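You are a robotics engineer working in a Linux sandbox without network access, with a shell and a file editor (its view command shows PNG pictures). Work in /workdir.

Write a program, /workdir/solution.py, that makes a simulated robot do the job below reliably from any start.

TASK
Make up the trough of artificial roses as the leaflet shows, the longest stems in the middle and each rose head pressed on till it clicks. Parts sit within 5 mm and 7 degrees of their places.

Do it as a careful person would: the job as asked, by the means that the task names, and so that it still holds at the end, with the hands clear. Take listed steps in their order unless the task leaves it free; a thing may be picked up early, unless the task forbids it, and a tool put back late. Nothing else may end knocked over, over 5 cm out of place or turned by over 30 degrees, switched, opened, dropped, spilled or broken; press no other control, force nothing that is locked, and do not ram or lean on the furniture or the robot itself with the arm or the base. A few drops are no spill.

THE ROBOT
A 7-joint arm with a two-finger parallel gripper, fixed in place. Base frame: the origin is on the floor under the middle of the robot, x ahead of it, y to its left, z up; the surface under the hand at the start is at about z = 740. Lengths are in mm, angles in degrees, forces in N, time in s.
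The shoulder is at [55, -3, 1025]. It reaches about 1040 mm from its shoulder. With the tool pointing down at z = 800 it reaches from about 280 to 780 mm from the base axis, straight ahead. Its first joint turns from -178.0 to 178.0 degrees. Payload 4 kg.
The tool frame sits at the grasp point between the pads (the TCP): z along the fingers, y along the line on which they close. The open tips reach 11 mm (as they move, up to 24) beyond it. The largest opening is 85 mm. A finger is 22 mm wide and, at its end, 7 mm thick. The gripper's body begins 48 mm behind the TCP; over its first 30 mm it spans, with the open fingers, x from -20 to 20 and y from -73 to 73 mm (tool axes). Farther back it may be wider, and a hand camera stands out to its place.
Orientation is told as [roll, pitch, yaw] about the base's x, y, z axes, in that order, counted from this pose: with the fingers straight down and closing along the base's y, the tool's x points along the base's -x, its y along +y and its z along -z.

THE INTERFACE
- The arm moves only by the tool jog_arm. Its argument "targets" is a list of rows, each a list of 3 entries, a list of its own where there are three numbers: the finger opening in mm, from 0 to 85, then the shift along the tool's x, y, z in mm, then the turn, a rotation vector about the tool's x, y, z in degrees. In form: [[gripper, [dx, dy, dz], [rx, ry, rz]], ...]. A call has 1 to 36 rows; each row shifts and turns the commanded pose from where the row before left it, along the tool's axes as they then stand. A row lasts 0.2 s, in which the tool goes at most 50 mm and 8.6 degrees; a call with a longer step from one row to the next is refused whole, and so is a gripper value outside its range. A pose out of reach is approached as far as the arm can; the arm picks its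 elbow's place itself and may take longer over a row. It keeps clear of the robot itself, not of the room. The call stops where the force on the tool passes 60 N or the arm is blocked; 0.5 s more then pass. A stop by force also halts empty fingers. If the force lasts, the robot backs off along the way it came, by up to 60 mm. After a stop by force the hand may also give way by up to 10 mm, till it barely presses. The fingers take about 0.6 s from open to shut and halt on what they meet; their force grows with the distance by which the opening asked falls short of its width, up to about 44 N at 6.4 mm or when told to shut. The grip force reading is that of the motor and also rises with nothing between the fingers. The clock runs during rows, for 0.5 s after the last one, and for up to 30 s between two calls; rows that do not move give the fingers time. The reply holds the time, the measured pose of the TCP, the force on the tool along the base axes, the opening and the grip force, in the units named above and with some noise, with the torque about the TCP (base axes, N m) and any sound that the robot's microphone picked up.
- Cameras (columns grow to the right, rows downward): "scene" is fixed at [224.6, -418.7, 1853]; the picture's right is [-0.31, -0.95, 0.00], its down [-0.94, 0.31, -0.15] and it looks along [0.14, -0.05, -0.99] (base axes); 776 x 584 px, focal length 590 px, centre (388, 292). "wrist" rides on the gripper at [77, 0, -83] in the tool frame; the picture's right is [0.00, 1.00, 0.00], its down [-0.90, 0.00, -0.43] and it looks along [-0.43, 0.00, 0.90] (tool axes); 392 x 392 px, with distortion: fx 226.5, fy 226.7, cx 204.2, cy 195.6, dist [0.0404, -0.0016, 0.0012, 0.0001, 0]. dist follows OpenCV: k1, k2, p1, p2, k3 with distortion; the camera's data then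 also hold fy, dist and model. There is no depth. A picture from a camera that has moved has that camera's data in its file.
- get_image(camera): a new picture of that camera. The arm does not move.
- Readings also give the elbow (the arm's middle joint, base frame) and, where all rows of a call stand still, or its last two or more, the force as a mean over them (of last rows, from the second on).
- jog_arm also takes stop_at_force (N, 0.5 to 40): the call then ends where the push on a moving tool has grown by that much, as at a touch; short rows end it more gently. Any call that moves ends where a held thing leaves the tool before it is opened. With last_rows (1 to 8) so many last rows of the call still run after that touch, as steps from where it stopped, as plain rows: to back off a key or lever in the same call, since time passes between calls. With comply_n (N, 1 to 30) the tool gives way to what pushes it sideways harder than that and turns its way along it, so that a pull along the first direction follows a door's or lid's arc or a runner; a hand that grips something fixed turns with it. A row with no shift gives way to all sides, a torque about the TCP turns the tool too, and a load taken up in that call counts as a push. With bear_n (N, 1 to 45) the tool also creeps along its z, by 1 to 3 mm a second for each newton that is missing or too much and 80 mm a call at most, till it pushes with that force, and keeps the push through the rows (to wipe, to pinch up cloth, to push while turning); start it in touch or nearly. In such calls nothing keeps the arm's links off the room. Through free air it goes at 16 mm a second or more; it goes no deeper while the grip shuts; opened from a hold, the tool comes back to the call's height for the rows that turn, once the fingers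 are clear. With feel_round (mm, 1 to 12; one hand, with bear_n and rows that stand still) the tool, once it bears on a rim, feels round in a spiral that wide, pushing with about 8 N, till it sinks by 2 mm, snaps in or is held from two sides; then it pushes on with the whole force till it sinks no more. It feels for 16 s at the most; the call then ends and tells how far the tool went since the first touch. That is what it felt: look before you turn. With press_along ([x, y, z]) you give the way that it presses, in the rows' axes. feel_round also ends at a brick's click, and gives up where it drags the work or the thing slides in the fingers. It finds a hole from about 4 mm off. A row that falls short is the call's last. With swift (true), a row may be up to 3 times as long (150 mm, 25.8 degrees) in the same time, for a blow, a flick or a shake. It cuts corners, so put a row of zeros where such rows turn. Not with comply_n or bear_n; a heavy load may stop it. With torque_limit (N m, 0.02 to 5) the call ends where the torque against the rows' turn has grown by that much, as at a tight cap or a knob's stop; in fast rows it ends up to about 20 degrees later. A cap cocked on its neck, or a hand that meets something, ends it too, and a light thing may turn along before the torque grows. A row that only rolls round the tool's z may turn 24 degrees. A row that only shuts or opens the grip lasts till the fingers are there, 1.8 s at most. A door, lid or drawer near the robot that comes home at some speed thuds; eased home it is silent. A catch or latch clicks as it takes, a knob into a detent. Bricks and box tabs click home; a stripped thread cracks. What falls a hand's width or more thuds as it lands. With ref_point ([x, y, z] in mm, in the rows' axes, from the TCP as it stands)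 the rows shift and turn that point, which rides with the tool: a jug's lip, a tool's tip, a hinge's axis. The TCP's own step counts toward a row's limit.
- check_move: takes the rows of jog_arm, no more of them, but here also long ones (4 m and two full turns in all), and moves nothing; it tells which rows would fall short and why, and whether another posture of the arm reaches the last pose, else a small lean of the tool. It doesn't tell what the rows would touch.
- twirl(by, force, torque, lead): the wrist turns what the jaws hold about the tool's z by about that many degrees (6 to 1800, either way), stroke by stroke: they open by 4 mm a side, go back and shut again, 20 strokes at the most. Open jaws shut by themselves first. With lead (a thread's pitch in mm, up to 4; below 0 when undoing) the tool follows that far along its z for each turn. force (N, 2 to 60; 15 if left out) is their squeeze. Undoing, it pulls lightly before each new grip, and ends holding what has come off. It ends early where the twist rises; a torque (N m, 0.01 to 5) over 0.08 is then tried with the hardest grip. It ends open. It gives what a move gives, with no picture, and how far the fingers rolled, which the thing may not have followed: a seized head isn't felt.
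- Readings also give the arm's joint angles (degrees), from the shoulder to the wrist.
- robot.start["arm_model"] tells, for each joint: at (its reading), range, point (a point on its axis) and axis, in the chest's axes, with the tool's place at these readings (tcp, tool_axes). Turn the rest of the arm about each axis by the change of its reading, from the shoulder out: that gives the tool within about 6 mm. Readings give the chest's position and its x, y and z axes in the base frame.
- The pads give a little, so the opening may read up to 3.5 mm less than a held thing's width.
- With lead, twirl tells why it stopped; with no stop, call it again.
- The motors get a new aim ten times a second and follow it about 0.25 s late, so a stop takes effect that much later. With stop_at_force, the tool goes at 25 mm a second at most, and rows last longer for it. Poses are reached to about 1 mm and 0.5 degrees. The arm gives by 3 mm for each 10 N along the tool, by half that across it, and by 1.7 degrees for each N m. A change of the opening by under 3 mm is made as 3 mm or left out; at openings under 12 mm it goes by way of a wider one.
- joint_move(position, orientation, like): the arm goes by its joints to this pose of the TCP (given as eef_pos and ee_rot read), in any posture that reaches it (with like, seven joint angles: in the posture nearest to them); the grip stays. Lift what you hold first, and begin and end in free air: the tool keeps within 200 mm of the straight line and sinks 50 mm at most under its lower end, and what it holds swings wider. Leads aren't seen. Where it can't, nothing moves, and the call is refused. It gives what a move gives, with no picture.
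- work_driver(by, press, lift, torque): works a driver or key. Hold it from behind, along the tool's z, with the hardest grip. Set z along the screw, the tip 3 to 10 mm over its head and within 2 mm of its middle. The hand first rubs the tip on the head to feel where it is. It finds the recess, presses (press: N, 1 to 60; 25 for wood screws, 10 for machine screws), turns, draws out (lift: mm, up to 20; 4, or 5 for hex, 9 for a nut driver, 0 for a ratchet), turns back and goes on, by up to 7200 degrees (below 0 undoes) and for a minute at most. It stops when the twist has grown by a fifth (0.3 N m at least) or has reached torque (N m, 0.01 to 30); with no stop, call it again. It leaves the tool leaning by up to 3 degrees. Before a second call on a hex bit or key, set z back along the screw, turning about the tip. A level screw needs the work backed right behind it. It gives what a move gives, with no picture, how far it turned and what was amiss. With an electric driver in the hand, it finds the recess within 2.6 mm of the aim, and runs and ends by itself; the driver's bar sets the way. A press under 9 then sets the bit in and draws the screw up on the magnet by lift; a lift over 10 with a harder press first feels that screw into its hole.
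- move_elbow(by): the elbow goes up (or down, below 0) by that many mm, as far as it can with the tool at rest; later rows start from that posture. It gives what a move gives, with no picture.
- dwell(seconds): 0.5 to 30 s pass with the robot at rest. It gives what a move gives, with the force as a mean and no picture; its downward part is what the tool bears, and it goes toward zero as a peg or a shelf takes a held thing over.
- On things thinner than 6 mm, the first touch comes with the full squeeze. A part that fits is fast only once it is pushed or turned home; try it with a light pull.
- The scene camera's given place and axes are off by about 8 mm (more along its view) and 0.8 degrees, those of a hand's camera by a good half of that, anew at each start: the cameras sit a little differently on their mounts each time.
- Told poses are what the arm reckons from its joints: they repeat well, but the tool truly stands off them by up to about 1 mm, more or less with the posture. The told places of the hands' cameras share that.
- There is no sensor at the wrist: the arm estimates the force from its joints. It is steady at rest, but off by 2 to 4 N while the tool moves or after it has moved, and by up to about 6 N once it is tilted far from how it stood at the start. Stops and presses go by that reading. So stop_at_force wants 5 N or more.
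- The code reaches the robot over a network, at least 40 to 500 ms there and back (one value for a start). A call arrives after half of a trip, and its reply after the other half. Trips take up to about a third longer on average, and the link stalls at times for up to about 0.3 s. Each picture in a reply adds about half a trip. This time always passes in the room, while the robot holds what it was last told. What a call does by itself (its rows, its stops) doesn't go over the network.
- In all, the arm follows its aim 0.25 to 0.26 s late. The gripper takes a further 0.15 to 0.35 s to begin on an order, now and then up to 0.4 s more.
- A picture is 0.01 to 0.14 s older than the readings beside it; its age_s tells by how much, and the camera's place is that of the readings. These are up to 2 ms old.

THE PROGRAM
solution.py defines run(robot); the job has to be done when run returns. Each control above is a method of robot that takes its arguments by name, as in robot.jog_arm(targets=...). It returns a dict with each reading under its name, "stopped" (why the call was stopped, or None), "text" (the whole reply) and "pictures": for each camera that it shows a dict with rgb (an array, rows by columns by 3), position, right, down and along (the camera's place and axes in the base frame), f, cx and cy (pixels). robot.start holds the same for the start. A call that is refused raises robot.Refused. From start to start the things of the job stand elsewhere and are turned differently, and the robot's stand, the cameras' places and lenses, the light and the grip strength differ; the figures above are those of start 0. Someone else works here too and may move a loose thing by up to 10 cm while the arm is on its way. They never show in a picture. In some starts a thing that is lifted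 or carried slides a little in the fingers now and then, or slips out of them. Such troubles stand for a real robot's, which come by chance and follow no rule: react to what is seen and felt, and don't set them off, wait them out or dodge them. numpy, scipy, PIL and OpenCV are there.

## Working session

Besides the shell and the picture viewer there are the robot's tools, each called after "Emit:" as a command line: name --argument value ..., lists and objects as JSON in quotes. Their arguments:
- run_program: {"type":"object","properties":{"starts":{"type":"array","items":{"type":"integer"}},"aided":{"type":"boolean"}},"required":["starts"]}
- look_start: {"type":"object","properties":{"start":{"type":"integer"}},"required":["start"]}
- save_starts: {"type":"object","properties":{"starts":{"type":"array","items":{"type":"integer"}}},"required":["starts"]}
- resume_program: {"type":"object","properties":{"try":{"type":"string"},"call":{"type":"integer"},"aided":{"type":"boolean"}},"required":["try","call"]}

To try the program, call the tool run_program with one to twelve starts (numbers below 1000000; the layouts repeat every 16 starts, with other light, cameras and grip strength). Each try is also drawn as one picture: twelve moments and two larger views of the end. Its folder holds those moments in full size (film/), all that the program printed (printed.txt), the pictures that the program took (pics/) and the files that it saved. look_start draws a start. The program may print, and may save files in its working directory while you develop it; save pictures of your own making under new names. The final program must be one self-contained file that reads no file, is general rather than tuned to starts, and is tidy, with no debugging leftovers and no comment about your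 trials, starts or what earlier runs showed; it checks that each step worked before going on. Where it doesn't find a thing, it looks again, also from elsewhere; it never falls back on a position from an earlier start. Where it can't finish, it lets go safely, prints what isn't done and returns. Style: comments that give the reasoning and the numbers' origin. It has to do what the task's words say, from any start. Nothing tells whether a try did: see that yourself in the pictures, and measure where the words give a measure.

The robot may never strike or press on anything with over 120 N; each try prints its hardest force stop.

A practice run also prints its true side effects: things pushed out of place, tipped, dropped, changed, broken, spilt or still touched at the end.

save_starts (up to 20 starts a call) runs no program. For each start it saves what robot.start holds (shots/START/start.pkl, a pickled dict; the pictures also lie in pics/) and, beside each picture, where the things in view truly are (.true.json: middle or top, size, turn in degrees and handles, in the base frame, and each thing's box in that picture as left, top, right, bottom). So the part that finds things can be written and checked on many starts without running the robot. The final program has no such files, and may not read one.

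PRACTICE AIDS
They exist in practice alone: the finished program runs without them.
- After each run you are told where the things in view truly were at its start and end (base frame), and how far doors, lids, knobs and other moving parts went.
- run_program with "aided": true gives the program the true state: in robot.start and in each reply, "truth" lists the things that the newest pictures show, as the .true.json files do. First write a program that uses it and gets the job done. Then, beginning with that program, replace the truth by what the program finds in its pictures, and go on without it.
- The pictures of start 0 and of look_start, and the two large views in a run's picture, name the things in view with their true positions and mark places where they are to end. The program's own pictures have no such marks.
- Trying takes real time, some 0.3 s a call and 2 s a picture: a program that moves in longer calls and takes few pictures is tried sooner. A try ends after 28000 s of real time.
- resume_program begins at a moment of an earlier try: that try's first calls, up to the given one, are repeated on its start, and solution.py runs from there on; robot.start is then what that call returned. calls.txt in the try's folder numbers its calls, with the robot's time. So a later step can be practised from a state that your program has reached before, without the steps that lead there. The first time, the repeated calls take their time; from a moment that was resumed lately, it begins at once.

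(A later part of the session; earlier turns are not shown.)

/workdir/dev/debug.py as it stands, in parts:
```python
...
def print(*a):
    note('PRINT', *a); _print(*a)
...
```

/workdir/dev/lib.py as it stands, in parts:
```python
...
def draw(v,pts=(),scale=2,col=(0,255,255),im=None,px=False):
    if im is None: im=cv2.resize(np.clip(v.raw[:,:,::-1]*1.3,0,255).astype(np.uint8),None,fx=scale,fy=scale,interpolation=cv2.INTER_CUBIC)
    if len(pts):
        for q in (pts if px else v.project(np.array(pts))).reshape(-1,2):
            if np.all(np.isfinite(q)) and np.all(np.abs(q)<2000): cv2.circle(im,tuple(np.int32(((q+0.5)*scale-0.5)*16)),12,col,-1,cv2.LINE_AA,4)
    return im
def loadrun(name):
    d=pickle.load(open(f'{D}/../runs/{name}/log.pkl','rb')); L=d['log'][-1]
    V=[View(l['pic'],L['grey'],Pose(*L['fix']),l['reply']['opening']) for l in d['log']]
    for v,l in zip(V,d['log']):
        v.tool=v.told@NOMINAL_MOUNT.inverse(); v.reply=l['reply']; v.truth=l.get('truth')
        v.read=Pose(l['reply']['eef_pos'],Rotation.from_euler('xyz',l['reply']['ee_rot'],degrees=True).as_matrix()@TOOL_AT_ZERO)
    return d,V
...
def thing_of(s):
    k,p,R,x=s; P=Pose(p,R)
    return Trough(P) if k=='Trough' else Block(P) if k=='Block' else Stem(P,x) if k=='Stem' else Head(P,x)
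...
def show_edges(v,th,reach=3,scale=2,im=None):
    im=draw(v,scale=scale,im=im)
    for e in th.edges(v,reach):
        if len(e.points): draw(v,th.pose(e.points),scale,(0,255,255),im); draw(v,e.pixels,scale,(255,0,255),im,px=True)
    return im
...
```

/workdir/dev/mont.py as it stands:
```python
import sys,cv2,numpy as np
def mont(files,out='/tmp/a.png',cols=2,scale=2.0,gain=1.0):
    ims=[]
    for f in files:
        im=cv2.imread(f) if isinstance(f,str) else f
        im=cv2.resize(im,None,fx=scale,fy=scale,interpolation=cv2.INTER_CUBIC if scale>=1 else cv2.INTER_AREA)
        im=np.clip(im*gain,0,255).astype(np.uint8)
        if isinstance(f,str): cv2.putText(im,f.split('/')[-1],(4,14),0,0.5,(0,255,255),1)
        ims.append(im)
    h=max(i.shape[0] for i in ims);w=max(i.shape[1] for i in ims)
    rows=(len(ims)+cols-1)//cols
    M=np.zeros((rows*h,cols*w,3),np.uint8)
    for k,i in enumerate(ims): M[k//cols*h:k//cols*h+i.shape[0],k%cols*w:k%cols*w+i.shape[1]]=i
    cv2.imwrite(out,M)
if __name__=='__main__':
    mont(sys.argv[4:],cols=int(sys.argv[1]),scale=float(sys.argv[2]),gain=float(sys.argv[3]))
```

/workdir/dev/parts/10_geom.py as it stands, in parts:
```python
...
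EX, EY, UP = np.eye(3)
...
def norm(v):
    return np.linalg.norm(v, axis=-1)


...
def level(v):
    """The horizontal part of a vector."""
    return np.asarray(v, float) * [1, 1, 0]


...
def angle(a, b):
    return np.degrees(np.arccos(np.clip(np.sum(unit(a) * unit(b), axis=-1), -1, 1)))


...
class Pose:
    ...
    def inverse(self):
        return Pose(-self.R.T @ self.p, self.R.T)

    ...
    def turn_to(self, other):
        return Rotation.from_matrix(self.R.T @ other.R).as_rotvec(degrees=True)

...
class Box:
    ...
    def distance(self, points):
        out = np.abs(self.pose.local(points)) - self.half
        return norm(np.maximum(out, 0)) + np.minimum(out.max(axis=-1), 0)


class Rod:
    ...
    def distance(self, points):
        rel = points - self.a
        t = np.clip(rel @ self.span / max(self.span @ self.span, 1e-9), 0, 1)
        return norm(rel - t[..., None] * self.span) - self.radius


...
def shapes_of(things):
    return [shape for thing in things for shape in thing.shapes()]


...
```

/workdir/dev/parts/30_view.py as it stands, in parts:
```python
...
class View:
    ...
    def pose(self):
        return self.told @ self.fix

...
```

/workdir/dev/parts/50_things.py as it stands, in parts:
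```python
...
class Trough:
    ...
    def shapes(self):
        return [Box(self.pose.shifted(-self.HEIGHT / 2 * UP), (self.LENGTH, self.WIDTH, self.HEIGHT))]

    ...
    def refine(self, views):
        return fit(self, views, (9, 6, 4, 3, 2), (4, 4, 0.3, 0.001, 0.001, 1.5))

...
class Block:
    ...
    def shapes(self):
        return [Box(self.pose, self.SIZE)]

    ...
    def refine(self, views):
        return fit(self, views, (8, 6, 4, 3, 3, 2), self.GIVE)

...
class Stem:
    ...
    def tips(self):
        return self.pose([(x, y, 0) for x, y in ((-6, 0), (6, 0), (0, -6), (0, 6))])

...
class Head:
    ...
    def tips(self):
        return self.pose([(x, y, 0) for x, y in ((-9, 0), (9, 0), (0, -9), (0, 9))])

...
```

Emit:
run_program --starts '[18,19,20,22,23,24,25,26,28,29,30,31]' --aided true

```text
start 18: the program ran to its end; ended at 514 s after 356 calls; force stops 0; side effects: none; picture: runs/021_start18/film.png
truly, at the start (base frame, mm): moss block middle [472.0, -214.0, 774.0], turned 24.0 degrees; moss block middle [683.0, -510.0, 765.0], turned -119.0 degrees; short stem middle [600.0, -42.0, 815.0], turned -135.0 degrees; medium stem middle [656.0, -96.0, 831.0], turned -135.0 degrees; long stem middle [660.0, -208.0, 845.0], turned -135.0 degrees; long stem middle [603.0, -149.0, 846.0], turned -135.0 degrees; medium stem middle [713.0, -153.0, 831.0], turned -135.0 degrees; short stem middle [547.0, -95.0, 815.0], turned -135.0 degrees; yellow rose head middle [290.0, -460.0, 787.0], turned -135.0 degrees; pink rose head middle [293.0, -569.0, 787.0], turned -135.0 degrees; white rose head middle [233.0, -403.0, 787.0], turned -135.0 degrees; white rose head middle [237.0, -513.0, 787.0], turned -135.0 degrees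; pink rose head middle [180.0, -456.0, 787.0], turned -135.0 degrees; yellow rose head middle [346.0, -516.0, 787.0], turned -135.0 degrees; flower trough middle [521.0, -380.0, 772.0], turned -135.0 degrees; flower kit board middle [484.0, -343.0, 758.0], turned -135.0 degrees
truly, at the end (base frame, mm): moss block middle [576.0, -324.0, 782.0], turned -134.0 degrees; moss block middle [683.0, -510.0, 765.0], turned -119.0 degrees; short stem middle [600.0, -42.0, 815.0], turned -135.0 degrees; medium stem middle [656.0, -96.0, 831.0], turned -135.0 degrees; long stem middle [660.0, -208.0, 845.0], turned -135.0 degrees; long stem middle [603.0, -149.0, 846.0], turned -135.0 degrees; medium stem middle [713.0, -153.0, 831.0], turned -135.0 degrees; short stem middle [547.0, -95.0, 815.0], turned -135.0 degrees; yellow rose head middle [290.0, -460.0, 787.0], turned -135.0 degrees; pink rose head middle [293.0, -569.0, 787.0], turned -135.0 degrees; white rose head middle [233.0, -403.0, 787.0], turned -135.0 degrees; white rose head middle [237.0, -513.0, 787.0], turned -135.0 degrees; pink rose head middle [180.0, -456.0, 787.0], turned -135.0 degrees; yellow rose head middle [346.0, -516.0, 787.0], turned -135.0 degrees; flower trough middle [520.0, -379.0, 772.0], turned -135.0 degrees; flower kit board middle [484.0, -343.0, 758.0], turned -135.0 degrees
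Setback: the moss block does not show in its place.
Setback: the moss block can't be reached.
Setback: the moss block can't be reached.
Setback: the moss block can't be reached.
Setback: the moss block can't be reached.
Setback: the moss block can't be reached.
Not done. Not in place: moss block, moss block, short stem, short stem, medium stem, medium stem, long stem, long stem, yellow rose head, yellow rose head, pink rose head, pink rose head, white rose head, white rose head.
pics 132 calls 356 cpu 127 wall 1017 clock 509.2

start 19: the program ran to its end; ended at 584 s after 354 calls; force stops 0; side effects: none; picture: runs/021_start19/film.png
truly, at the start (base frame, mm): moss block middle [416.0, -351.0, 774.0], turned -19.0 degrees; moss block middle [483.0, -617.0, 774.0], turned -135.0 degrees; short stem middle [621.0, -81.0, 756.0], turned 88.0 degrees; medium stem middle [621.0, -202.0, 831.0], turned -135.0 degrees; long stem middle [625.0, -314.0, 845.0], turned -135.0 degrees; long stem middle [568.0, -255.0, 846.0], turned -135.0 degrees; medium stem middle [677.0, -258.0, 831.0], turned -135.0 degrees; short stem middle [491.0, -259.0, 765.0], turned -172.0 degrees; yellow rose head middle [255.0, -566.0, 787.0], turned -135.0 degrees; pink rose head middle [258.0, -675.0, 787.0], turned -135.0 degrees; white rose head middle [198.0, -509.0, 787.0], turned -135.0 degrees; white rose head middle [202.0, -619.0, 787.0], turned -135.0 degrees; pink rose head middle [145.0, -562.0, 787.0], turned -135.0 degrees; yellow rose head middle [311.0, -622.0, 787.0], turned -135.0 degrees; flower kit board middle [449.0, -449.0, 758.0], turned -135.0 degrees; flower trough middle [486.0, -486.0, 772.0], turned -135.0 degrees
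truly, at the end (base frame, mm): moss block middle [540.0, -432.0, 782.0], turned -135.0 degrees; moss block middle [483.0, -587.0, 774.0], turned -135.0 degrees; short stem middle [621.0, -81.0, 756.0], turned 88.0 degrees; medium stem middle [621.0, -202.0, 831.0], turned -135.0 degrees; long stem middle [625.0, -314.0, 845.0], turned -135.0 degrees; long stem middle [568.0, -255.0, 846.0], turned -135.0 degrees; medium stem middle [677.0, -258.0, 831.0], turned -135.0 degrees; short stem middle [491.0, -259.0, 765.0], turned -172.0 degrees; yellow rose head middle [255.0, -566.0, 787.0], turned -135.0 degrees; pink rose head middle [258.0, -675.0, 787.0], turned -135.0 degrees; white rose head middle [198.0, -509.0, 787.0], turned -135.0 degrees; white rose head middle [202.0, -619.0, 787.0], turned -135.0 degrees; pink rose head middle [145.0, -562.0, 787.0], turned -135.0 degrees; yellow rose head middle [311.0, -622.0, 787.0], turned -135.0 degrees; flower kit board middle [449.0, -449.0, 758.0], turned -135.0 degrees; flower trough middle [486.0, -486.0, 772.0], turned -135.0 degrees
Setback: the moss block is not where it was.
Setback: the moss block can't be reached.
Setback: the moss block can't be reached.
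Setback: the moss block can't be reached.
Setback: the moss block can't be reached.
Setback: the moss block can't be reached.
Not done. Not in place: moss block, short stem, short stem, medium stem, medium stem, long stem, long stem, yellow rose head, yellow rose head, pink rose head, pink rose head, white rose head, white rose head.
pics 128 calls 354 cpu 110 wall 1081 clock 579.0

start 20: the program ran to its end; ended at 729 s after 483 calls; force stops 0; side effects: none; picture: runs/021_start20/film.png
truly, at the start (base frame, mm): moss block middle [368.0, -354.0, 774.0], turned -44.0 degrees; moss block middle [640.0, -504.0, 770.0], turned 101.0 degrees; short stem middle [565.0, -77.0, 815.0], turned -135.0 degrees; medium stem middle [621.0, -131.0, 831.0], turned -135.0 degrees; long stem middle [751.0, -266.0, 758.0], turned -116.0 degrees; long stem middle [568.0, -184.0, 846.0], turned -135.0 degrees; medium stem middle [707.0, -220.0, 767.0], turned -14.0 degrees; short stem middle [491.0, -143.0, 764.0], turned 22.0 degrees; yellow rose head middle [254.0, -495.0, 787.0], turned -135.0 degrees; pink rose head middle [258.0, -605.0, 787.0], turned -135.0 degrees; white rose head middle [198.0, -438.0, 787.0], turned -135.0 degrees; white rose head middle [201.0, -548.0, 787.0], turned -135.0 degrees; pink rose head middle [145.0, -491.0, 787.0], turned -135.0 degrees; yellow rose head middle [311.0, -552.0, 787.0], turned -135.0 degrees; flower trough middle [486.0, -415.0, 772.0], turned -135.0 degrees; flower kit board middle [449.0, -378.0, 758.0], turned -135.0 degrees
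truly, at the end (base frame, mm): moss block middle [539.0, -361.0, 782.0], turned -135.0 degrees; moss block middle [343.0, -314.0, 774.0], turned -139.0 degrees; short stem middle [565.0, -77.0, 815.0], turned -135.0 degrees; medium stem middle [621.0, -131.0, 831.0], turned -135.0 degrees; long stem middle [752.0, -266.0, 758.0], turned -116.0 degrees; long stem middle [568.0, -184.0, 846.0], turned -135.0 degrees; medium stem middle [707.0, -220.0, 767.0], turned -14.0 degrees; short stem middle [491.0, -143.0, 764.0], turned 22.0 degrees; yellow rose head middle [254.0, -495.0, 787.0], turned -135.0 degrees; pink rose head middle [258.0, -605.0, 787.0], turned -135.0 degrees; white rose head middle [198.0, -438.0, 787.0], turned -135.0 degrees; white rose head middle [201.0, -548.0, 787.0], turned -135.0 degrees; pink rose head middle [145.0, -492.0, 787.0], turned -135.0 degrees; yellow rose head middle [311.0, -552.0, 787.0], turned -135.0 degrees; flower trough middle [485.0, -415.0, 772.0], turned -135.0 degrees; flower kit board middle [449.0, -378.0, 758.0], turned -135.0 degrees
Setback: the moss block does not show in its place.
Setback: the moss block can't be reached.
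Setback: the moss block can't be reached.
Setback: the moss block can't be reached.
Setback: the block does not go into its bay.
Setback: the block does not go into its bay.
Not done. Not in place: moss block, moss block, short stem, short stem, medium stem, medium stem, long stem, long stem, yellow rose head, yellow rose head, pink rose head, pink rose head, white rose head, white rose head.
pics 157 calls 483 cpu 114 wall 1536 clock 716.5

start 22: the program ran to its end; ended at 1730 s after 933 calls; force stops 0; side effects: none; picture: runs/021_start22/film.png
truly, at the start (base frame, mm): moss block middle [547.0, -483.0, 774.0], turned -135.0 degrees; moss block middle [412.0, -617.0, 774.0], turned -135.0 degrees; short stem middle [494.0, -148.0, 815.0], turned -135.0 degrees; medium stem middle [550.0, -202.0, 831.0], turned -135.0 degrees; long stem middle [554.0, -314.0, 845.0], turned -135.0 degrees; long stem middle [497.0, -255.0, 846.0], turned -135.0 degrees; medium stem middle [699.0, -358.0, 760.0], turned -114.0 degrees; short stem middle [441.0, -201.0, 815.0], turned -135.0 degrees; yellow rose head middle [184.0, -566.0, 787.0], turned -135.0 degrees; pink rose head middle [187.0, -675.0, 787.0], turned -135.0 degrees; white rose head middle [127.0, -509.0, 787.0], turned -135.0 degrees; white rose head middle [131.0, -619.0, 787.0], turned -135.0 degrees; pink rose head middle [74.0, -562.0, 787.0], turned -135.0 degrees; yellow rose head middle [240.0, -622.0, 787.0], turned -135.0 degrees; flower kit board middle [378.0, -449.0, 758.0], turned -135.0 degrees; flower trough middle [415.0, -486.0, 772.0], turned -135.0 degrees
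truly, at the end (base frame, mm): moss block middle [470.0, -432.0, 782.0], turned -135.0 degrees; moss block middle [360.0, -541.0, 782.0], turned -135.0 degrees; short stem middle [321.0, -574.0, 835.0], turned 45.0 degrees; medium stem middle [467.0, -429.0, 850.0], turned 44.0 degrees; long stem middle [430.0, -466.0, 865.0], turned 43.0 degrees; long stem middle [396.0, -509.0, 865.0], turned 171.0 degrees; medium stem middle [356.0, -542.0, 850.0], turned 109.0 degrees; short stem middle [511.0, -396.0, 835.0], turned -80.0 degrees; yellow rose head middle [507.0, -396.0, 910.0], turned -60.0 degrees; pink rose head middle [360.0, -540.0, 940.0], turned -91.0 degrees; white rose head middle [396.0, -506.0, 970.0], turned -90.0 degrees; white rose head middle [433.0, -468.0, 970.0], turned -90.0 degrees; pink rose head middle [470.0, -431.0, 940.0], turned -90.0 degrees; yellow rose head middle [324.0, -576.0, 910.0], turned -118.0 degrees
Setback: the head does not click.
Setback: the white rose head does not show in its place.
Setback: the fingers did not close on the white rose head.
Setback: the fingers did not close on the white rose head.
Setback: the fingers did not close on the white rose head.
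Setback: the fingers did not close on the white rose head.
Setback: the fingers did not close on the white rose head.
Not done. Not in place: white rose head.
pics 255 calls 933 cpu 105 wall 2981 clock 1715.6

start 23: the program ran to its end; ended at 795 s after 485 calls; force stops 0; side effects: none; picture: runs/021_start23/film.png
truly, at the start (base frame, mm): moss block middle [244.0, -385.0, 774.0], turned -114.0 degrees; moss block middle [377.0, -582.0, 774.0], turned -135.0 degrees; short stem middle [459.0, -113.0, 815.0], turned -135.0 degrees; medium stem middle [515.0, -167.0, 831.0], turned -135.0 degrees; long stem middle [519.0, -279.0, 845.0], turned -135.0 degrees; long stem middle [462.0, -219.0, 846.0], turned -135.0 degrees; medium stem middle [571.0, -223.0, 831.0], turned -135.0 degrees; short stem middle [406.0, -166.0, 815.0], turned -135.0 degrees; yellow rose head middle [148.0, -530.0, 787.0], turned -135.0 degrees; pink rose head middle [152.0, -640.0, 787.0], turned -135.0 degrees; white rose head middle [92.0, -474.0, 787.0], turned -135.0 degrees; white rose head middle [95.0, -583.0, 787.0], turned -135.0 degrees; pink rose head middle [39.0, -527.0, 787.0], turned -135.0 degrees; yellow rose head middle [205.0, -587.0, 787.0], turned -135.0 degrees; flower kit board middle [343.0, -414.0, 758.0], turned -135.0 degrees; flower trough middle [380.0, -451.0, 772.0], turned -135.0 degrees
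truly, at the end (base frame, mm): moss block middle [244.0, -385.0, 774.0], turned -114.0 degrees; moss block middle [377.0, -582.0, 774.0], turned -135.0 degrees; medium stem middle [515.0, -167.0, 831.0], turned -135.0 degrees; long stem middle [519.0, -279.0, 845.0], turned -135.0 degrees; long stem middle [462.0, -219.0, 846.0], turned -135.0 degrees; medium stem middle [571.0, -223.0, 831.0], turned -135.0 degrees; yellow rose head middle [148.0, -530.0, 787.0], turned -135.0 degrees; pink rose head middle [152.0, -640.0, 787.0], turned -135.0 degrees; white rose head middle [92.0, -474.0, 787.0], turned -135.0 degrees; white rose head middle [95.0, -583.0, 787.0], turned -135.0 degrees; pink rose head middle [39.0, -527.0, 787.0], turned -135.0 degrees; yellow rose head middle [205.0, -587.0, 787.0], turned -135.0 degrees; flower trough middle [380.0, -451.0, 772.0], turned -135.0 degrees; flower kit board middle [343.0, -414.0, 758.0], turned -135.0 degrees
Setback: the pictures lack: medium stem, short stem.
Setback: the pictures lack: short stem.
Setback: the pictures lack: medium stem, short stem.
Setback: the pictures lack: medium stem.
Setback: the pictures lack: medium stem, short stem.
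Setback: the pictures lack: short stem.
Not done. Not in place: moss block, moss block, short stem, short stem, medium stem, medium stem, long stem, long stem, yellow rose head, yellow rose head, pink rose head, pink rose head, white rose head, white rose head.
pics 151 calls 485 cpu 112 wall 1369 clock 790.8

start 24: the program ran to its end; ended at 734 s after 559 calls; force stops 0; side effects: none; picture: runs/021_start24/film.png
truly, at the start (base frame, mm): moss block middle [409.0, -344.0, 774.0], turned -150.0 degrees; moss block middle [448.0, -582.0, 774.0], turned -135.0 degrees; short stem middle [530.0, -112.0, 815.0], turned -135.0 degrees; medium stem middle [585.0, -167.0, 831.0], turned -135.0 degrees; long stem middle [717.0, -339.0, 764.0], turned 69.0 degrees; long stem middle [532.0, -219.0, 846.0], turned -135.0 degrees; medium stem middle [693.0, -235.0, 767.0], turned -20.0 degrees; short stem middle [477.0, -166.0, 815.0], turned -135.0 degrees; yellow rose head middle [219.0, -530.0, 787.0], turned -135.0 degrees; pink rose head middle [223.0, -640.0, 787.0], turned -135.0 degrees; white rose head middle [163.0, -474.0, 787.0], turned -135.0 degrees; white rose head middle [166.0, -583.0, 787.0], turned -135.0 degrees; pink rose head middle [110.0, -527.0, 787.0], turned -135.0 degrees; yellow rose head middle [276.0, -587.0, 787.0], turned -135.0 degrees; flower trough middle [450.0, -450.0, 772.0], turned -135.0 degrees; flower kit board middle [414.0, -414.0, 758.0], turned -135.0 degrees
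truly, at the end (base frame, mm): moss block middle [504.0, -396.0, 782.0], turned 45.0 degrees; moss block middle [447.0, -582.0, 774.0], turned -135.0 degrees; short stem middle [529.0, -113.0, 815.0], turned -135.0 degrees; medium stem middle [585.0, -167.0, 831.0], turned -135.0 degrees; long stem middle [717.0, -339.0, 764.0], turned 69.0 degrees; long stem middle [532.0, -219.0, 846.0], turned -135.0 degrees; medium stem middle [693.0, -235.0, 767.0], turned -20.0 degrees; short stem middle [476.0, -166.0, 815.0], turned -135.0 degrees; yellow rose head middle [219.0, -530.0, 787.0], turned -135.0 degrees; pink rose head middle [223.0, -640.0, 787.0], turned -135.0 degrees; white rose head middle [163.0, -474.0, 787.0], turned -135.0 degrees; white rose head middle [166.0, -583.0, 787.0], turned -135.0 degrees; pink rose head middle [109.0, -527.0, 787.0], turned -135.0 degrees; yellow rose head middle [276.0, -587.0, 787.0], turned -135.0 degrees; flower trough middle [450.0, -451.0, 772.0], turned -135.0 degrees; flower kit board middle [414.0, -414.0, 758.0], turned -135.0 degrees
Setback: the moss block does not show in its place.
Setback: the moss block can't be reached.
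Setback: the block does not go into its bay.
Setback: the block does not go into its bay.
Setback: the block does not go into its bay.
Setback: the block does not go into its bay.
Not done. Not in place: moss block, moss block, short stem, short stem, medium stem, medium stem, long stem, long stem, yellow rose head, yellow rose head, pink rose head, pink rose head, white rose head, white rose head.
pics 181 calls 559 cpu 80 wall 1556 clock 723.0

start 25: the program ran to its end; ended at 925 s after 580 calls; force stops 0; side effects: none; picture: runs/021_start25/film.png
truly, at the start (base frame, mm): moss block middle [262.0, -520.0, 774.0], turned -143.0 degrees; moss block middle [501.0, -605.0, 772.0], turned -8.0 degrees; short stem middle [495.0, -140.0, 756.0], turned 45.0 degrees; medium stem middle [515.0, -237.0, 831.0], turned -135.0 degrees; long stem middle [519.0, -349.0, 845.0], turned -135.0 degrees; long stem middle [462.0, -290.0, 846.0], turned -135.0 degrees; medium stem middle [571.0, -294.0, 831.0], turned -135.0 degrees; short stem middle [406.0, -236.0, 815.0], turned -135.0 degrees; yellow rose head middle [148.0, -601.0, 787.0], turned -135.0 degrees; pink rose head middle [152.0, -711.0, 787.0], turned -135.0 degrees; white rose head middle [92.0, -544.0, 787.0], turned -135.0 degrees; white rose head middle [95.0, -654.0, 787.0], turned -135.0 degrees; pink rose head middle [39.0, -598.0, 787.0], turned -135.0 degrees; yellow rose head middle [205.0, -658.0, 787.0], turned -135.0 degrees; flower kit board middle [343.0, -484.0, 758.0], turned -135.0 degrees; flower trough middle [380.0, -521.0, 772.0], turned -135.0 degrees
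truly, at the end (base frame, mm): moss block middle [433.0, -467.0, 782.0], turned 45.0 degrees; moss block middle [245.0, -388.0, 774.0], turned 52.0 degrees; short stem middle [495.0, -140.0, 756.0], turned 45.0 degrees; medium stem middle [515.0, -238.0, 831.0], turned -135.0 degrees; long stem middle [519.0, -349.0, 845.0], turned -135.0 degrees; long stem middle [462.0, -290.0, 846.0], turned -135.0 degrees; medium stem middle [571.0, -294.0, 831.0], turned -135.0 degrees; short stem middle [406.0, -236.0, 815.0], turned -135.0 degrees; yellow rose head middle [148.0, -601.0, 787.0], turned -135.0 degrees; pink rose head middle [152.0, -711.0, 787.0], turned -135.0 degrees; white rose head middle [92.0, -545.0, 787.0], turned -135.0 degrees; white rose head middle [95.0, -654.0, 787.0], turned -135.0 degrees; pink rose head middle [39.0, -598.0, 787.0], turned -135.0 degrees; yellow rose head middle [205.0, -658.0, 787.0], turned -135.0 degrees; flower trough middle [379.0, -522.0, 772.0], turned -135.0 degrees; flower kit board middle [343.0, -485.0, 758.0], turned -135.0 degrees
Setback: the moss block does not show in its place.
Setback: the moss block can't be reached.
Setback: the block does not go into its bay.
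Setback: the block does not go into its bay.
Setback: the block does not go into its bay.
Setback: the block does not go into its bay.
Not done. Not in place: moss block, moss block, short stem, short stem, medium stem, medium stem, long stem, long stem, yellow rose head, yellow rose head, pink rose head, pink rose head, white rose head, white rose head.
pics 183 calls 580 cpu 84 wall 1812 clock 911.2

start 26: the program ran to its end; ended at 1035 s after 609 calls; force stops 0; side effects: none; picture: runs/021_start26/film.png
truly, at the start (base frame, mm): moss block middle [432.0, -5.0, 774.0], turned -96.0 degrees; moss block middle [628.0, -195.0, 774.0], turned -90.0 degrees; short stem middle [354.0, 195.0, 815.0], turned -90.0 degrees; medium stem middle [432.0, 196.0, 831.0], turned -90.0 degrees; long stem middle [633.0, 169.0, 764.0], turned 111.0 degrees; long stem middle [431.0, 122.0, 846.0], turned -90.0 degrees; medium stem middle [512.0, 196.0, 831.0], turned -90.0 degrees; short stem middle [354.0, 120.0, 815.0], turned -90.0 degrees; yellow rose head middle [430.0, -320.0, 787.0], turned -90.0 degrees; pink rose head middle [510.0, -395.0, 787.0], turned -90.0 degrees; white rose head middle [350.0, -320.0, 787.0], turned -90.0 degrees; white rose head middle [430.0, -395.0, 787.0], turned -90.0 degrees; pink rose head middle [350.0, -395.0, 787.0], turned -90.0 degrees; yellow rose head middle [510.0, -320.0, 787.0], turned -90.0 degrees; flower trough middle [537.0, -100.0, 772.0], turned -90.0 degrees; flower kit board middle [485.0, -100.0, 758.0], turned -90.0 degrees
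truly, at the end (base frame, mm): moss block middle [384.0, 26.0, 774.0], turned -98.0 degrees; moss block middle [536.0, -24.0, 782.0], turned -90.0 degrees; short stem middle [354.0, 195.0, 815.0], turned -90.0 degrees; medium stem middle [432.0, 196.0, 831.0], turned -90.0 degrees; long stem middle [633.0, 169.0, 764.0], turned 112.0 degrees; long stem middle [431.0, 121.0, 846.0], turned -90.0 degrees; medium stem middle [512.0, 196.0, 831.0], turned -90.0 degrees; short stem middle [354.0, 120.0, 815.0], turned -90.0 degrees; yellow rose head middle [430.0, -320.0, 787.0], turned -90.0 degrees; pink rose head middle [510.0, -395.0, 787.0], turned -90.0 degrees; white rose head middle [350.0, -320.0, 787.0], turned -90.0 degrees; white rose head middle [430.0, -395.0, 787.0], turned -90.0 degrees; pink rose head middle [350.0, -395.0, 787.0], turned -90.0 degrees; yellow rose head middle [510.0, -320.0, 787.0], turned -90.0 degrees; flower trough middle [537.0, -101.0, 772.0], turned -90.0 degrees; flower kit board middle [485.0, -100.0, 758.0], turned -90.0 degrees
Setback: the moss block does not show in its place.
Setback: the block does not go into its bay.
Setback: the block does not go into its bay.
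Setback: the moss block is not where it was.
Setback: the block does not go into its bay.
Setback: the block does not go into its bay.
Not done. Not in place: moss block, moss block, short stem, short stem, medium stem, medium stem, long stem, long stem, yellow rose head, yellow rose head, pink rose head, pink rose head, white rose head, white rose head.
pics 197 calls 609 cpu 73 wall 1821 clock 1021.3

start 28: the program ran to its end; ended at 767 s after 463 calls; force stops 0; side effects: none; picture: runs/021_start28/film.png
truly, at the start (base frame, mm): moss block middle [566.0, -464.0, 770.0], turned -131.0 degrees; moss block middle [377.0, -582.0, 774.0], turned -135.0 degrees; short stem middle [459.0, -112.0, 815.0], turned -135.0 degrees; medium stem middle [515.0, -167.0, 831.0], turned -135.0 degrees; long stem middle [665.0, -261.0, 758.0], turned -91.0 degrees; long stem middle [549.0, -237.0, 783.0], turned 103.0 degrees; medium stem middle [637.0, -170.0, 754.0], turned -85.0 degrees; short stem middle [379.0, -217.0, 765.0], turned 73.0 degrees; yellow rose head middle [148.0, -530.0, 787.0], turned -135.0 degrees; pink rose head middle [152.0, -640.0, 787.0], turned -135.0 degrees; white rose head middle [92.0, -474.0, 787.0], turned -135.0 degrees; white rose head middle [95.0, -583.0, 787.0], turned -135.0 degrees; pink rose head middle [39.0, -527.0, 787.0], turned -135.0 degrees; yellow rose head middle [205.0, -587.0, 787.0], turned -135.0 degrees; flower kit board middle [343.0, -414.0, 758.0], turned -135.0 degrees; flower trough middle [380.0, -451.0, 772.0], turned -135.0 degrees
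truly, at the end (base frame, mm): moss block middle [566.0, -464.0, 770.0], turned -131.0 degrees; moss block middle [433.0, -396.0, 782.0], turned -135.0 degrees; short stem middle [459.0, -113.0, 815.0], turned -135.0 degrees; medium stem middle [515.0, -167.0, 831.0], turned -135.0 degrees; long stem middle [665.0, -261.0, 758.0], turned -91.0 degrees; long stem middle [548.0, -237.0, 783.0], turned 103.0 degrees; medium stem middle [637.0, -170.0, 754.0], turned -85.0 degrees; short stem middle [379.0, -217.0, 765.0], turned 73.0 degrees; yellow rose head middle [148.0, -530.0, 787.0], turned -135.0 degrees; pink rose head middle [152.0, -640.0, 787.0], turned -135.0 degrees; white rose head middle [92.0, -474.0, 787.0], turned -135.0 degrees; white rose head middle [95.0, -583.0, 787.0], turned -135.0 degrees; pink rose head middle [39.0, -527.0, 787.0], turned -135.0 degrees; yellow rose head middle [205.0, -587.0, 787.0], turned -135.0 degrees; flower trough middle [380.0, -451.0, 772.0], turned -135.0 degrees; flower kit board middle [343.0, -414.0, 758.0], turned -135.0 degrees
Setback: the pictures lack: medium stem, long stem, medium stem.
Setback: the moss block does not show in its place.
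Setback: the pictures lack: long stem, medium stem.
Setback: the pictures lack: long stem.
Setback: the moss block can't be reached.
Setback: the pictures lack: medium stem, short stem.
Not done. Not in place: moss block, moss block, short stem, short stem, medium stem, medium stem, long stem, long stem, yellow rose head, yellow rose head, pink rose head, pink rose head, white rose head, white rose head.
pics 156 calls 463 cpu 130 wall 1305 clock 763.6

start 29: the program ran to its end; ended at 1833 s after 952 calls; force stops 0; side effects: rose bloom on the floor; picture: runs/021_start29/film.png
truly, at the start (base frame, mm): moss block middle [368.0, -241.0, 774.0], turned 54.0 degrees; moss block middle [602.0, -536.0, 765.0], turned -154.0 degrees; short stem middle [530.0, -42.0, 815.0], turned -135.0 degrees; medium stem middle [585.0, -96.0, 831.0], turned -135.0 degrees; long stem middle [720.0, -228.0, 764.0], turned 104.0 degrees; long stem middle [532.0, -149.0, 846.0], turned -135.0 degrees; medium stem middle [691.0, -161.0, 767.0], turned -140.0 degrees; short stem middle [477.0, -95.0, 815.0], turned -135.0 degrees; yellow rose head middle [219.0, -460.0, 787.0], turned -135.0 degrees; pink rose head middle [223.0, -569.0, 787.0], turned -135.0 degrees; white rose head middle [163.0, -403.0, 787.0], turned -135.0 degrees; white rose head middle [166.0, -513.0, 787.0], turned -135.0 degrees; pink rose head middle [110.0, -456.0, 787.0], turned -135.0 degrees; yellow rose head middle [276.0, -516.0, 787.0], turned -135.0 degrees
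truly, at the end (base frame, mm): moss block middle [506.0, -324.0, 782.0], turned 45.0 degrees; moss block middle [396.0, -434.0, 782.0], turned 45.0 degrees; short stem middle [358.0, -468.0, 835.0], turned 31.0 degrees; medium stem middle [502.0, -326.0, 850.0], turned 135.0 degrees; long stem middle [429.0, -397.0, 865.0], turned 75.0 degrees; long stem middle [464.0, -357.0, 865.0], turned 71.0 degrees; medium stem middle [399.0, -432.0, 851.0], turned -15.0 degrees; short stem middle [547.0, -287.0, 835.0], turned -75.0 degrees; yellow rose head middle [544.0, -289.0, 910.0], turned -2.0 degrees; pink rose head middle [502.0, -321.0, 940.0], turned -100.0 degrees; white rose head middle [-133.0, -488.0, 17.0], turned 91.0 degrees; white rose head middle [465.0, -357.0, 970.0], turned -50.0 degrees; pink rose head middle [400.0, -438.0, 940.0], turned -111.0 degrees; yellow rose head middle [360.0, -471.0, 910.0], turned -135.0 degrees; flower trough middle [451.0, -379.0, 772.0], turned -135.0 degrees
Setback: the white rose head does not show in its place.
Setback: the head does not go onto its stem.
Setback: the fingers did not close on the white rose head.
Setback: the fingers did not close on the white rose head.
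Setback: the fingers did not close on the white rose head.
Setback: the fingers did not close on the white rose head.
Not done. Not in place: white rose head, white rose head.
pics 249 calls 952 cpu 95 wall 3051 clock 1817.8

start 30: the program ran to its end; ended at 826 s after 545 calls; force stops 0; side effects: none; picture: runs/021_start30/film.png
truly, at the start (base frame, mm): moss block middle [360.0, -336.0, 774.0], turned 153.0 degrees; moss block middle [625.0, -512.0, 770.0], turned 173.0 degrees; short stem middle [530.0, -113.0, 815.0], turned -135.0 degrees; medium stem middle [585.0, -167.0, 831.0], turned -135.0 degrees; long stem middle [593.0, -280.0, 845.0], turned -79.0 degrees; long stem middle [538.0, -276.0, 759.0], turned -139.0 degrees; medium stem middle [642.0, -223.0, 831.0], turned -135.0 degrees; short stem middle [477.0, -166.0, 815.0], turned -135.0 degrees; yellow rose head middle [219.0, -530.0, 787.0], turned -135.0 degrees; pink rose head middle [223.0, -640.0, 787.0], turned -135.0 degrees; white rose head middle [163.0, -474.0, 787.0], turned -135.0 degrees; white rose head middle [166.0, -583.0, 787.0], turned -135.0 degrees; pink rose head middle [109.0, -527.0, 787.0], turned -135.0 degrees; yellow rose head middle [276.0, -587.0, 787.0], turned -135.0 degrees; flower kit board middle [414.0, -414.0, 758.0], turned -135.0 degrees; flower trough middle [450.0, -451.0, 772.0], turned -135.0 degrees
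truly, at the end (base frame, mm): moss block middle [503.0, -396.0, 782.0], turned 45.0 degrees; moss block middle [311.0, -319.0, 774.0], turned -128.0 degrees; short stem middle [529.0, -113.0, 815.0], turned -135.0 degrees; medium stem middle [585.0, -167.0, 831.0], turned -135.0 degrees; long stem middle [593.0, -280.0, 845.0], turned -79.0 degrees; long stem middle [538.0, -276.0, 759.0], turned -139.0 degrees; medium stem middle [642.0, -223.0, 831.0], turned -135.0 degrees; short stem middle [476.0, -166.0, 815.0], turned -135.0 degrees; yellow rose head middle [219.0, -530.0, 787.0], turned -135.0 degrees; pink rose head middle [223.0, -640.0, 787.0], turned -135.0 degrees; white rose head middle [162.0, -474.0, 787.0], turned -135.0 degrees; white rose head middle [166.0, -583.0, 787.0], turned -135.0 degrees; pink rose head middle [109.0, -527.0, 787.0], turned -135.0 degrees; yellow rose head middle [276.0, -587.0, 787.0], turned -135.0 degrees; flower trough middle [449.0, -450.0, 772.0], turned -135.0 degrees; flower kit board middle [414.0, -414.0, 758.0], turned -135.0 degrees
Setback: the moss block does not show in its place.
Setback: the block does not go into its bay.
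Setback: the block does not go into its bay.
Setback: the moss block can't be reached.
Setback: the moss block can't be reached.
Setback: the pictures lack: short stem.
Not done. Not in place: moss block, moss block, short stem, short stem, medium stem, medium stem, long stem, long stem, yellow rose head, yellow rose head, pink rose head, pink rose head, white rose head, white rose head.
pics 170 calls 545 cpu 104 wall 1563 clock 822.6

start 31: the program ran to its end; ended at 1857 s after 1287 calls; force stops 0; side effects: none; picture: runs/021_start31/film.png
truly, at the start (base frame, mm): moss block middle [375.0, -320.0, 774.0], turned 8.0 degrees; moss block middle [620.0, -484.0, 772.0], turned -40.0 degrees; short stem middle [565.0, -77.0, 815.0], turned -135.0 degrees; medium stem middle [621.0, -131.0, 831.0], turned -135.0 degrees; long stem middle [625.0, -243.0, 845.0], turned -135.0 degrees; long stem middle [568.0, -184.0, 846.0], turned -135.0 degrees; medium stem middle [677.0, -188.0, 831.0], turned -135.0 degrees; short stem middle [512.0, -130.0, 815.0], turned -135.0 degrees; yellow rose head middle [254.0, -495.0, 787.0], turned -135.0 degrees; pink rose head middle [258.0, -605.0, 787.0], turned -135.0 degrees; white rose head middle [198.0, -438.0, 787.0], turned -135.0 degrees; white rose head middle [201.0, -548.0, 787.0], turned -135.0 degrees; pink rose head middle [145.0, -491.0, 787.0], turned -135.0 degrees; yellow rose head middle [311.0, -552.0, 787.0], turned -135.0 degrees; flower kit board middle [449.0, -378.0, 758.0], turned -135.0 degrees; flower trough middle [486.0, -415.0, 772.0], turned -135.0 degrees
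truly, at the end (base frame, mm): moss block middle [525.0, -390.0, 782.0], turned -132.0 degrees; moss block middle [421.0, -504.0, 782.0], turned -132.0 degrees; short stem middle [560.0, -354.0, 836.0], turned -162.0 degrees; medium stem middle [521.0, -386.0, 850.0], turned 48.0 degrees; long stem middle [460.0, -467.0, 865.0], turned -102.0 degrees; long stem middle [491.0, -429.0, 866.0], turned -132.0 degrees; medium stem middle [425.0, -502.0, 850.0], turned -42.0 degrees; short stem middle [386.0, -547.0, 835.0], turned 168.0 degrees; yellow rose head middle [386.0, -543.0, 910.0], turned -105.0 degrees; pink rose head middle [521.0, -386.0, 940.0], turned -97.0 degrees; white rose head middle [358.0, -346.0, 766.0], turned 30.0 degrees; white rose head middle [485.0, -425.0, 970.0], turned -155.0 degrees; pink rose head middle [423.0, -506.0, 940.0], turned -133.0 degrees; yellow rose head middle [557.0, -349.0, 910.0], turned -108.0 degrees
Setback: the moss block does not show in its place.
Setback: the moss block is not where it was.
Setback: the pictures lack: short stem, medium stem, short stem.
Setback: the moss block can't be reached.
Setback: the moss block can't be reached.
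Setback: the white rose head does not show in its place.
Setback: the long stem is not where it was.
Setback: the long stem is not where it was.
Setback: the long stem is not where it was.
Setback: the fingers did not close on the white rose head.
Setback: the fingers did not close on the white rose head.
Not done. Not in place: white rose head, white rose head.
pics 374 calls 1287 cpu 146 wall 3220 clock 1843.7
```

```bash
cd /workdir; grep -h "confirm.*moss" runs/021_*/notes.txt | sed 's/  */ /g' | cut -d' ' -f2- | sed 's/moss block//' | head -24; grep -h "bloom" runs/021_start{22,29}/notes.txt | sed 's/  */ /g;s/rose head//' | cut -c1-150; grep -h "confirm.*stem" runs/021_*/notes.txt | sed 's/  */ /g' | awk '{printf "%s %s %s; ", $(NF-3),$(NF-2),$NF}'
```

```text
confirm [24, 25]  err[-1.7 -0.8 0.4] t0.0/0 False q0.54 off 8.3
confirm [24, 25, 26, 27]  err[-0.8 -0.4 0.3] t0.0/0 False q0.60 off 6.3
confirm [25, 26]  err[0.1 0.4 0.3] t0.0/0 False q0.44 off 6.0
confirm [25, 26, 27, 28]  err[0.2 0.4 1.1] t0.0/0 True q0.63 off 3.4
confirm [24, 25]  err[-0.6 0.6 0.4] t0.0/0 False q0.51 off 6.3
confirm [24, 25, 26, 27]  err[-0.8 0.4 0.4] t0.0/0 False q0.52 off 7.2
confirm [24, 25]  err[ 1. -0.4 0.1] t0.0/0 True q0.67 off 4.4
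confirm [33, 34]  err[ 0.6 -0.4 -0. ] t0.0/0 False q0.79 off 11.8
confirm [33, 34, 35, 36]  err[ 0.7 -0.5 -0. ] t0.0/0 True q0.51 off 2.8
confirm [24, 25]  err[ 0.9 -0.4 0.4] t0.0/0 False q0.62 off 9.8
confirm [24, 25, 26, 27]  err[ 0.8 -0.5 0.6] t0.0/0 False q0.55 off 6.4
confirm [24, 25]  err[-0.7 -0.4 -0.1] t0.0/0 False q0.82 off 9.5
confirm [24, 25, 26, 27]  err[-0.8 -0.5 0.3] t0.0/0 False q0.53 off 8.0
confirm [28, 29]  err[1.1 0.2 0.3] t0.0/0 False q0.84 off 4.8
confirm [28, 29, 30, 31]  err[ 1. -0.1 0.5] t0.0/0 False q0.52 off 5.6
confirm [54, 55]  err[1.8 0. 0.2] t0.0/0 False q0.53 off 6.9
confirm [54, 55, 56, 57]  err[ 1.6 -0.2 0.2] t0.0/0 False q0.57 off 6.4
confirm [25, 26]  err[0.3 0.1 0. ] t0.0/0 False q0.69 off 10.9
confirm [25, 26, 27, 28]  err[0.2 0.2 0. ] t0.0/0 True q0.59 off 4.0
confirm [36, 37]  err[ 0.5 -1.2 -0.1] t0.0/0 False q0.85 off 8.0
confirm [36, 37, 38, 39]  err[ 0.2 -1.4 0.5] t0.0/0 True q0.66 off 4.1
confirm [26, 27]  err[0. 1.1 0.5] t0.0/0 False q0.68 off 7.1
confirm [26, 27, 28, 29]  err[0.2 1. 0.5] t0.0/0 False q0.55 off 6.3
confirm [31, 32]  err[-1. -0.2 -0. ] t0.0/0 True q0.56 off 3.5
[375|p99] bloom [97, 98, 99] yellow  err[-1.4 0.6 -0.9] t0.0/0 True 192 {'clay': 6, 'green': 14, 'white': 35, 'wood': 15, 'yellow': 122}
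[496|p128] bloom [126, 127, 128] yellow  err[ 0.2 0. -0.8] t0.0/0 True 430 {'clay': 24, 'white': 173, 'wood': 14, 'yellow': 219}
[534|p137] bloom [135, 136, 137] pink  err[-0.1 -0.6 -0.8] t0.0/0 True 207 {'clay': 14, 'green': 5, 'pink': 132, 'white': 53, 'wood': 3}
[575|p146] bloom [144, 145, 146] pink  err[-0.7 -0.8 -0.7] t0.0/0 True 408 {'clay': 9, 'green': 17, 'pink': 227, 'white': 147, 'wood': 8}
[614|p155] bloom [153, 154, 155] white  err[ 1.5 0.7 -0.8] t0.0/0 False 146 {'white': 146}
[620|p158] bloom [153, 154, 155, 156, 157, 158] white  err[ 1.5 0.7 -0.8] t0.0/0 True 161 {'pink': 8, 'white': 153}
[658|p167] bloom [165, 166, 167] white  err[ 0.9 1.7 -0.9] t0.0/1 False 81 {'white': 81}
[664|p170] bloom [165, 166, 167, 168, 169, 170] white  err[ 0.9 1.7 -0.9] t0.0/1 False 0 {}
[424|p106] bloom [104, 105, 106] yellow  err[-1.7 -0.2 -1.1] t0.0/0 True 230 {'clay': 11, 'green': 3, 'white': 39, 'wood': 15, 'yellow': 162}
[467|p115] bloom [113, 114, 115] yellow  err[ 0.2 0.3 -0.8] t0.0/0 True 359 {'clay': 11, 'green': 10, 'white': 137, 'wood': 15, 'yellow': 186}
[509|p124] bloom [122, 123, 124] pink  err[-0. 0.1 -0.9] t0.0/0 True 364 {'clay': 25, 'green': 4, 'pink': 227, 'white': 98, 'wood': 10}
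[547|p133] bloom [131, 132, 133] pink  err[ 0.3 0.1 -0.9] t0.0/0 True 453 {'clay': 12, 'green': 8, 'pink': 320, 'white': 109, 'wood': 4}
[590|p142] bloom [140, 141, 142] white  err[ 0.5 0.1 -1.1] t0.0/0 False 0 {}
[596|p145] bloom [140, 141, 142, 143, 144, 145] white  err[ 0.5 0.1 -1.1] t0.0/0 False 84 {'pink': 12, 'white': 72}
True q0.79 0.1; True q0.97 0.3; True q0.82 0.0; True q0.94 0.2; True q0.97 0.2; True q0.99 0.2; True q0.85 0.5; True q0.73 0.6; True q0.98 0.2; True q0.88 0.1; True q0.93 0.3; True q0.93 0.1; True q0.77 0.6; True q0.77 0.9; True q0.92 0.5; True q0.95 0.1; True q0.96 0.2; True q0.95 0.0; 
```

```bash
cd /workdir && cat > /tmp/v.py <<'E'
import sys; sys.path.insert(0,'/workdir/dev')
from lib import *
ims=[]
for run,ns in (('021_start24',(24,25)),('021_start25',(24,25))):
    d,V=loadrun(run)
    f=[f for f in d['fits'] if f.get('views')==list(ns)][0]; tr=thing_of(f['after'][0]); b=[thing_of(s) for s in f['scene']][-1]
    b.screens=tr.shapes(); p0=b.pose
    for n in ns: ims.append(show_edges(V[n],b,3,1.3))
    print(b.refine([V[n] for n in ns]),(b.pose.p-p0.p).round(1),p0.turn_to(b.pose).round(1))
d,V=loadrun('021_start29'); ims+=[draw(V[n],scale=1.3) for n in (140,141)]
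mont(ims,cols=3,scale=1)
E
python3 /tmp/v.py
```

```text
0.6194690265486725 [ 2.  -0.9 -5. ] [ 6.3 -1.2  0.1]
0.8198198198198198 [ 2.  -1.9 -5.1] [ 7.9 -0.6  0.1]
```

View /tmp/a.png

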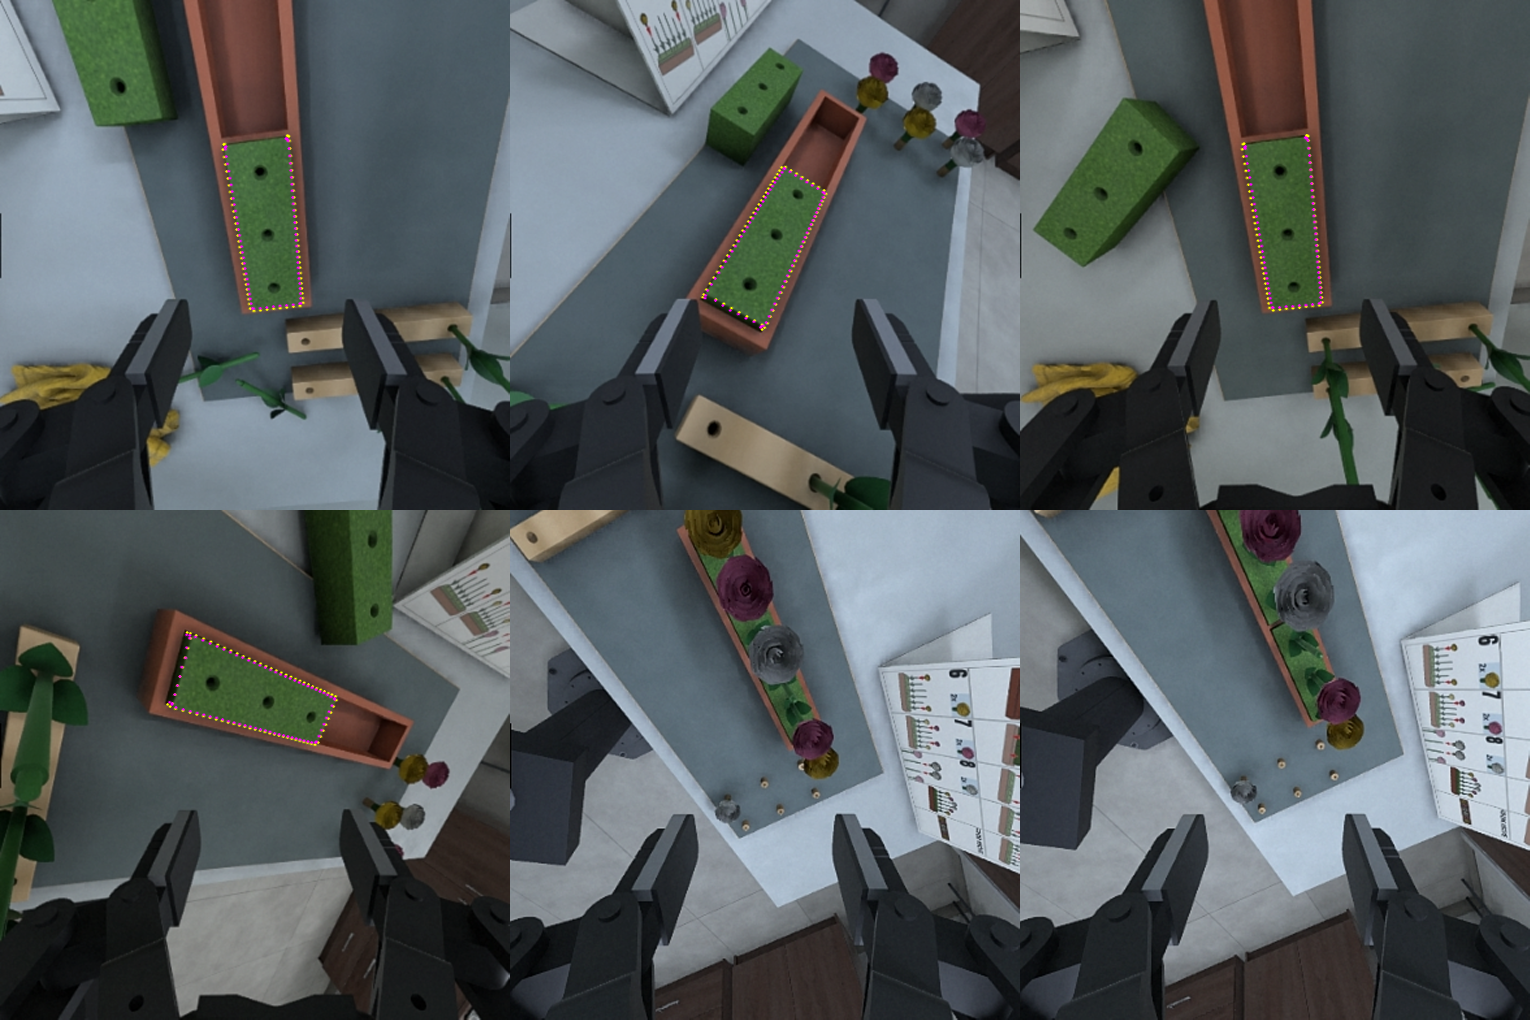

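```bash
cd /workdir && cat > /tmp/v.py <<'E'
import sys,os; sys.path.insert(0,'/workdir/dev')
from lib import *
R={}
for run in sorted(os.listdir('runs')):
    if run[:3] not in ('021',): continue
    d,V=loadrun(run); notes=open(f'runs/{run}/notes.txt').read().splitlines()
    conf=[eval(l.split('confirm ')[1].split(']')[0]+']') for l in notes if 'confirm' in l and 'moss' in l]
    for f in d['fits']:
        if 'before' not in f: continue
        S=[thing_of(s) for s in f['scene']]; vs=[V[n] for n in f['views']]
        T=[t for v in vs for t in v.truth if 'moss' in t['name']]
        if f['before'][0][0]=='Block' and 'after' in f:
            b0=thing_of(f['before'][0]); kind='loose' if S[0].shapes()[0].distance(b0.pose.p)>0 else 'inbay'
        elif f['views'] in conf and 'after' in f:
            b0=[s for s in S if isinstance(s,Block)][-1]; kind='seat%d'%len(vs)
            b0.pose=thing_of(f['after'][0]).pose@S[0].pose.inverse()@b0.pose
        else: continue
        t=min(T,key=lambda t:norm(b0.pose.p-t['centre']))
        for blur in (0.001,0.5,1.5):
            b=copy.copy(b0); b.BLUR=blur; b.screens=shapes_of([s for s in S if norm(s.pose.p-b0.pose.p)>5])
            q=b.refine(vs)
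            R.setdefault((kind,blur),[]).append([q,norm(level(b.pose.p-t['centre'])),b.pose.p[2]-t['centre'][2],abs(angle(b.pose.z,UP)-t['tilt']),norm(b.tips()-b0.tips()).max()])
for k,r in sorted(R.items()):
    r=np.array(r); print(k,len(r),'q min %.2f'%r[:,0].min(),'xy',np.percentile(r[:,1],(50,90,100)).round(1),'z',np.percentile(r[:,2],(0,50,100)).round(1),'tilt',np.percentile(r[:,3],(50,90,100)).round(1),'off',np.percentile(r[:,4],(50,90,100)).round(1))
E
python3 /tmp/v.py
```

```text
('inbay', 0.001) 4 q min 0.72 xy [2.  2.3 2.4] z [-5.5 -3.2 -2.3] tilt [1.  1.9 2.2] off [11.9 13.2 13.5]
('inbay', 0.5) 4 q min 0.73 xy [2.2 2.5 2.6] z [-4.5 -2.6 -2.1] tilt [1.5 3.6 4.3] off [12.2 13.6 13.9]
('inbay', 1.5) 4 q min 0.62 xy [2.  3.2 3.7] z [-4.8 -2.2  0.3] tilt [1.8 6.8 8.9] off [12.  13.1 13.4]
('loose', 0.001) 88 q min 0.52 xy [0.9 1.5 2.2] z [-1.5 -0.2  1.5] tilt [0.7 1.9 5.4] off [ 2.   5.6 17. ]
('loose', 0.5) 88 q min 0.62 xy [0.9 1.6 2.2] z [-1.1  0.5  2.6] tilt [0.6 1.9 7.2] off [ 2.6  6.3 17.5]
('loose', 1.5) 88 q min 0.65 xy [0.9 1.7 2.2] z [-1.2  0.5  2.8] tilt [0.6 1.9 7. ] off [ 2.6  6.4 17.5]
('seat2', 0.001) 15 q min 0.44 xy [1.8 3.8 4.6] z [-6.8 -3.9 -2.3] tilt [ 2.5  8.  13.3] off [ 7.  10.7 12.5]
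('seat2', 0.5) 15 q min 0.85 xy [1.3 2.3 2.9] z [-4.8 -1.4  1.2] tilt [2.3 4.8 5.2] off [5.  6.  6.8]
('seat2', 1.5) 15 q min 0.86 xy [1.3 2.2 2.8] z [-4.6 -1.2  1.5] tilt [2.4 4.2 4.6] off [5.  5.6 6.5]
('seat4', 0.001) 13 q min 0.51 xy [0.9 1.8 2. ] z [-4.6 -2.9 -1.1] tilt [2.4 6.  6.2] off [6.3 7.  8.1]
('seat4', 0.5) 13 q min 0.56 xy [1.  1.6 2. ] z [-2.5 -1.4  0.5] tilt [1.1 4.8 6. ] off [2.8 4.3 6.3]
('seat4', 1.5) 13 q min 0.63 xy [0.8 1.7 2.1] z [-3.3 -1.3  0.6] tilt [1.2 4.  5. ] off [2.7 4.2 6.1]
```

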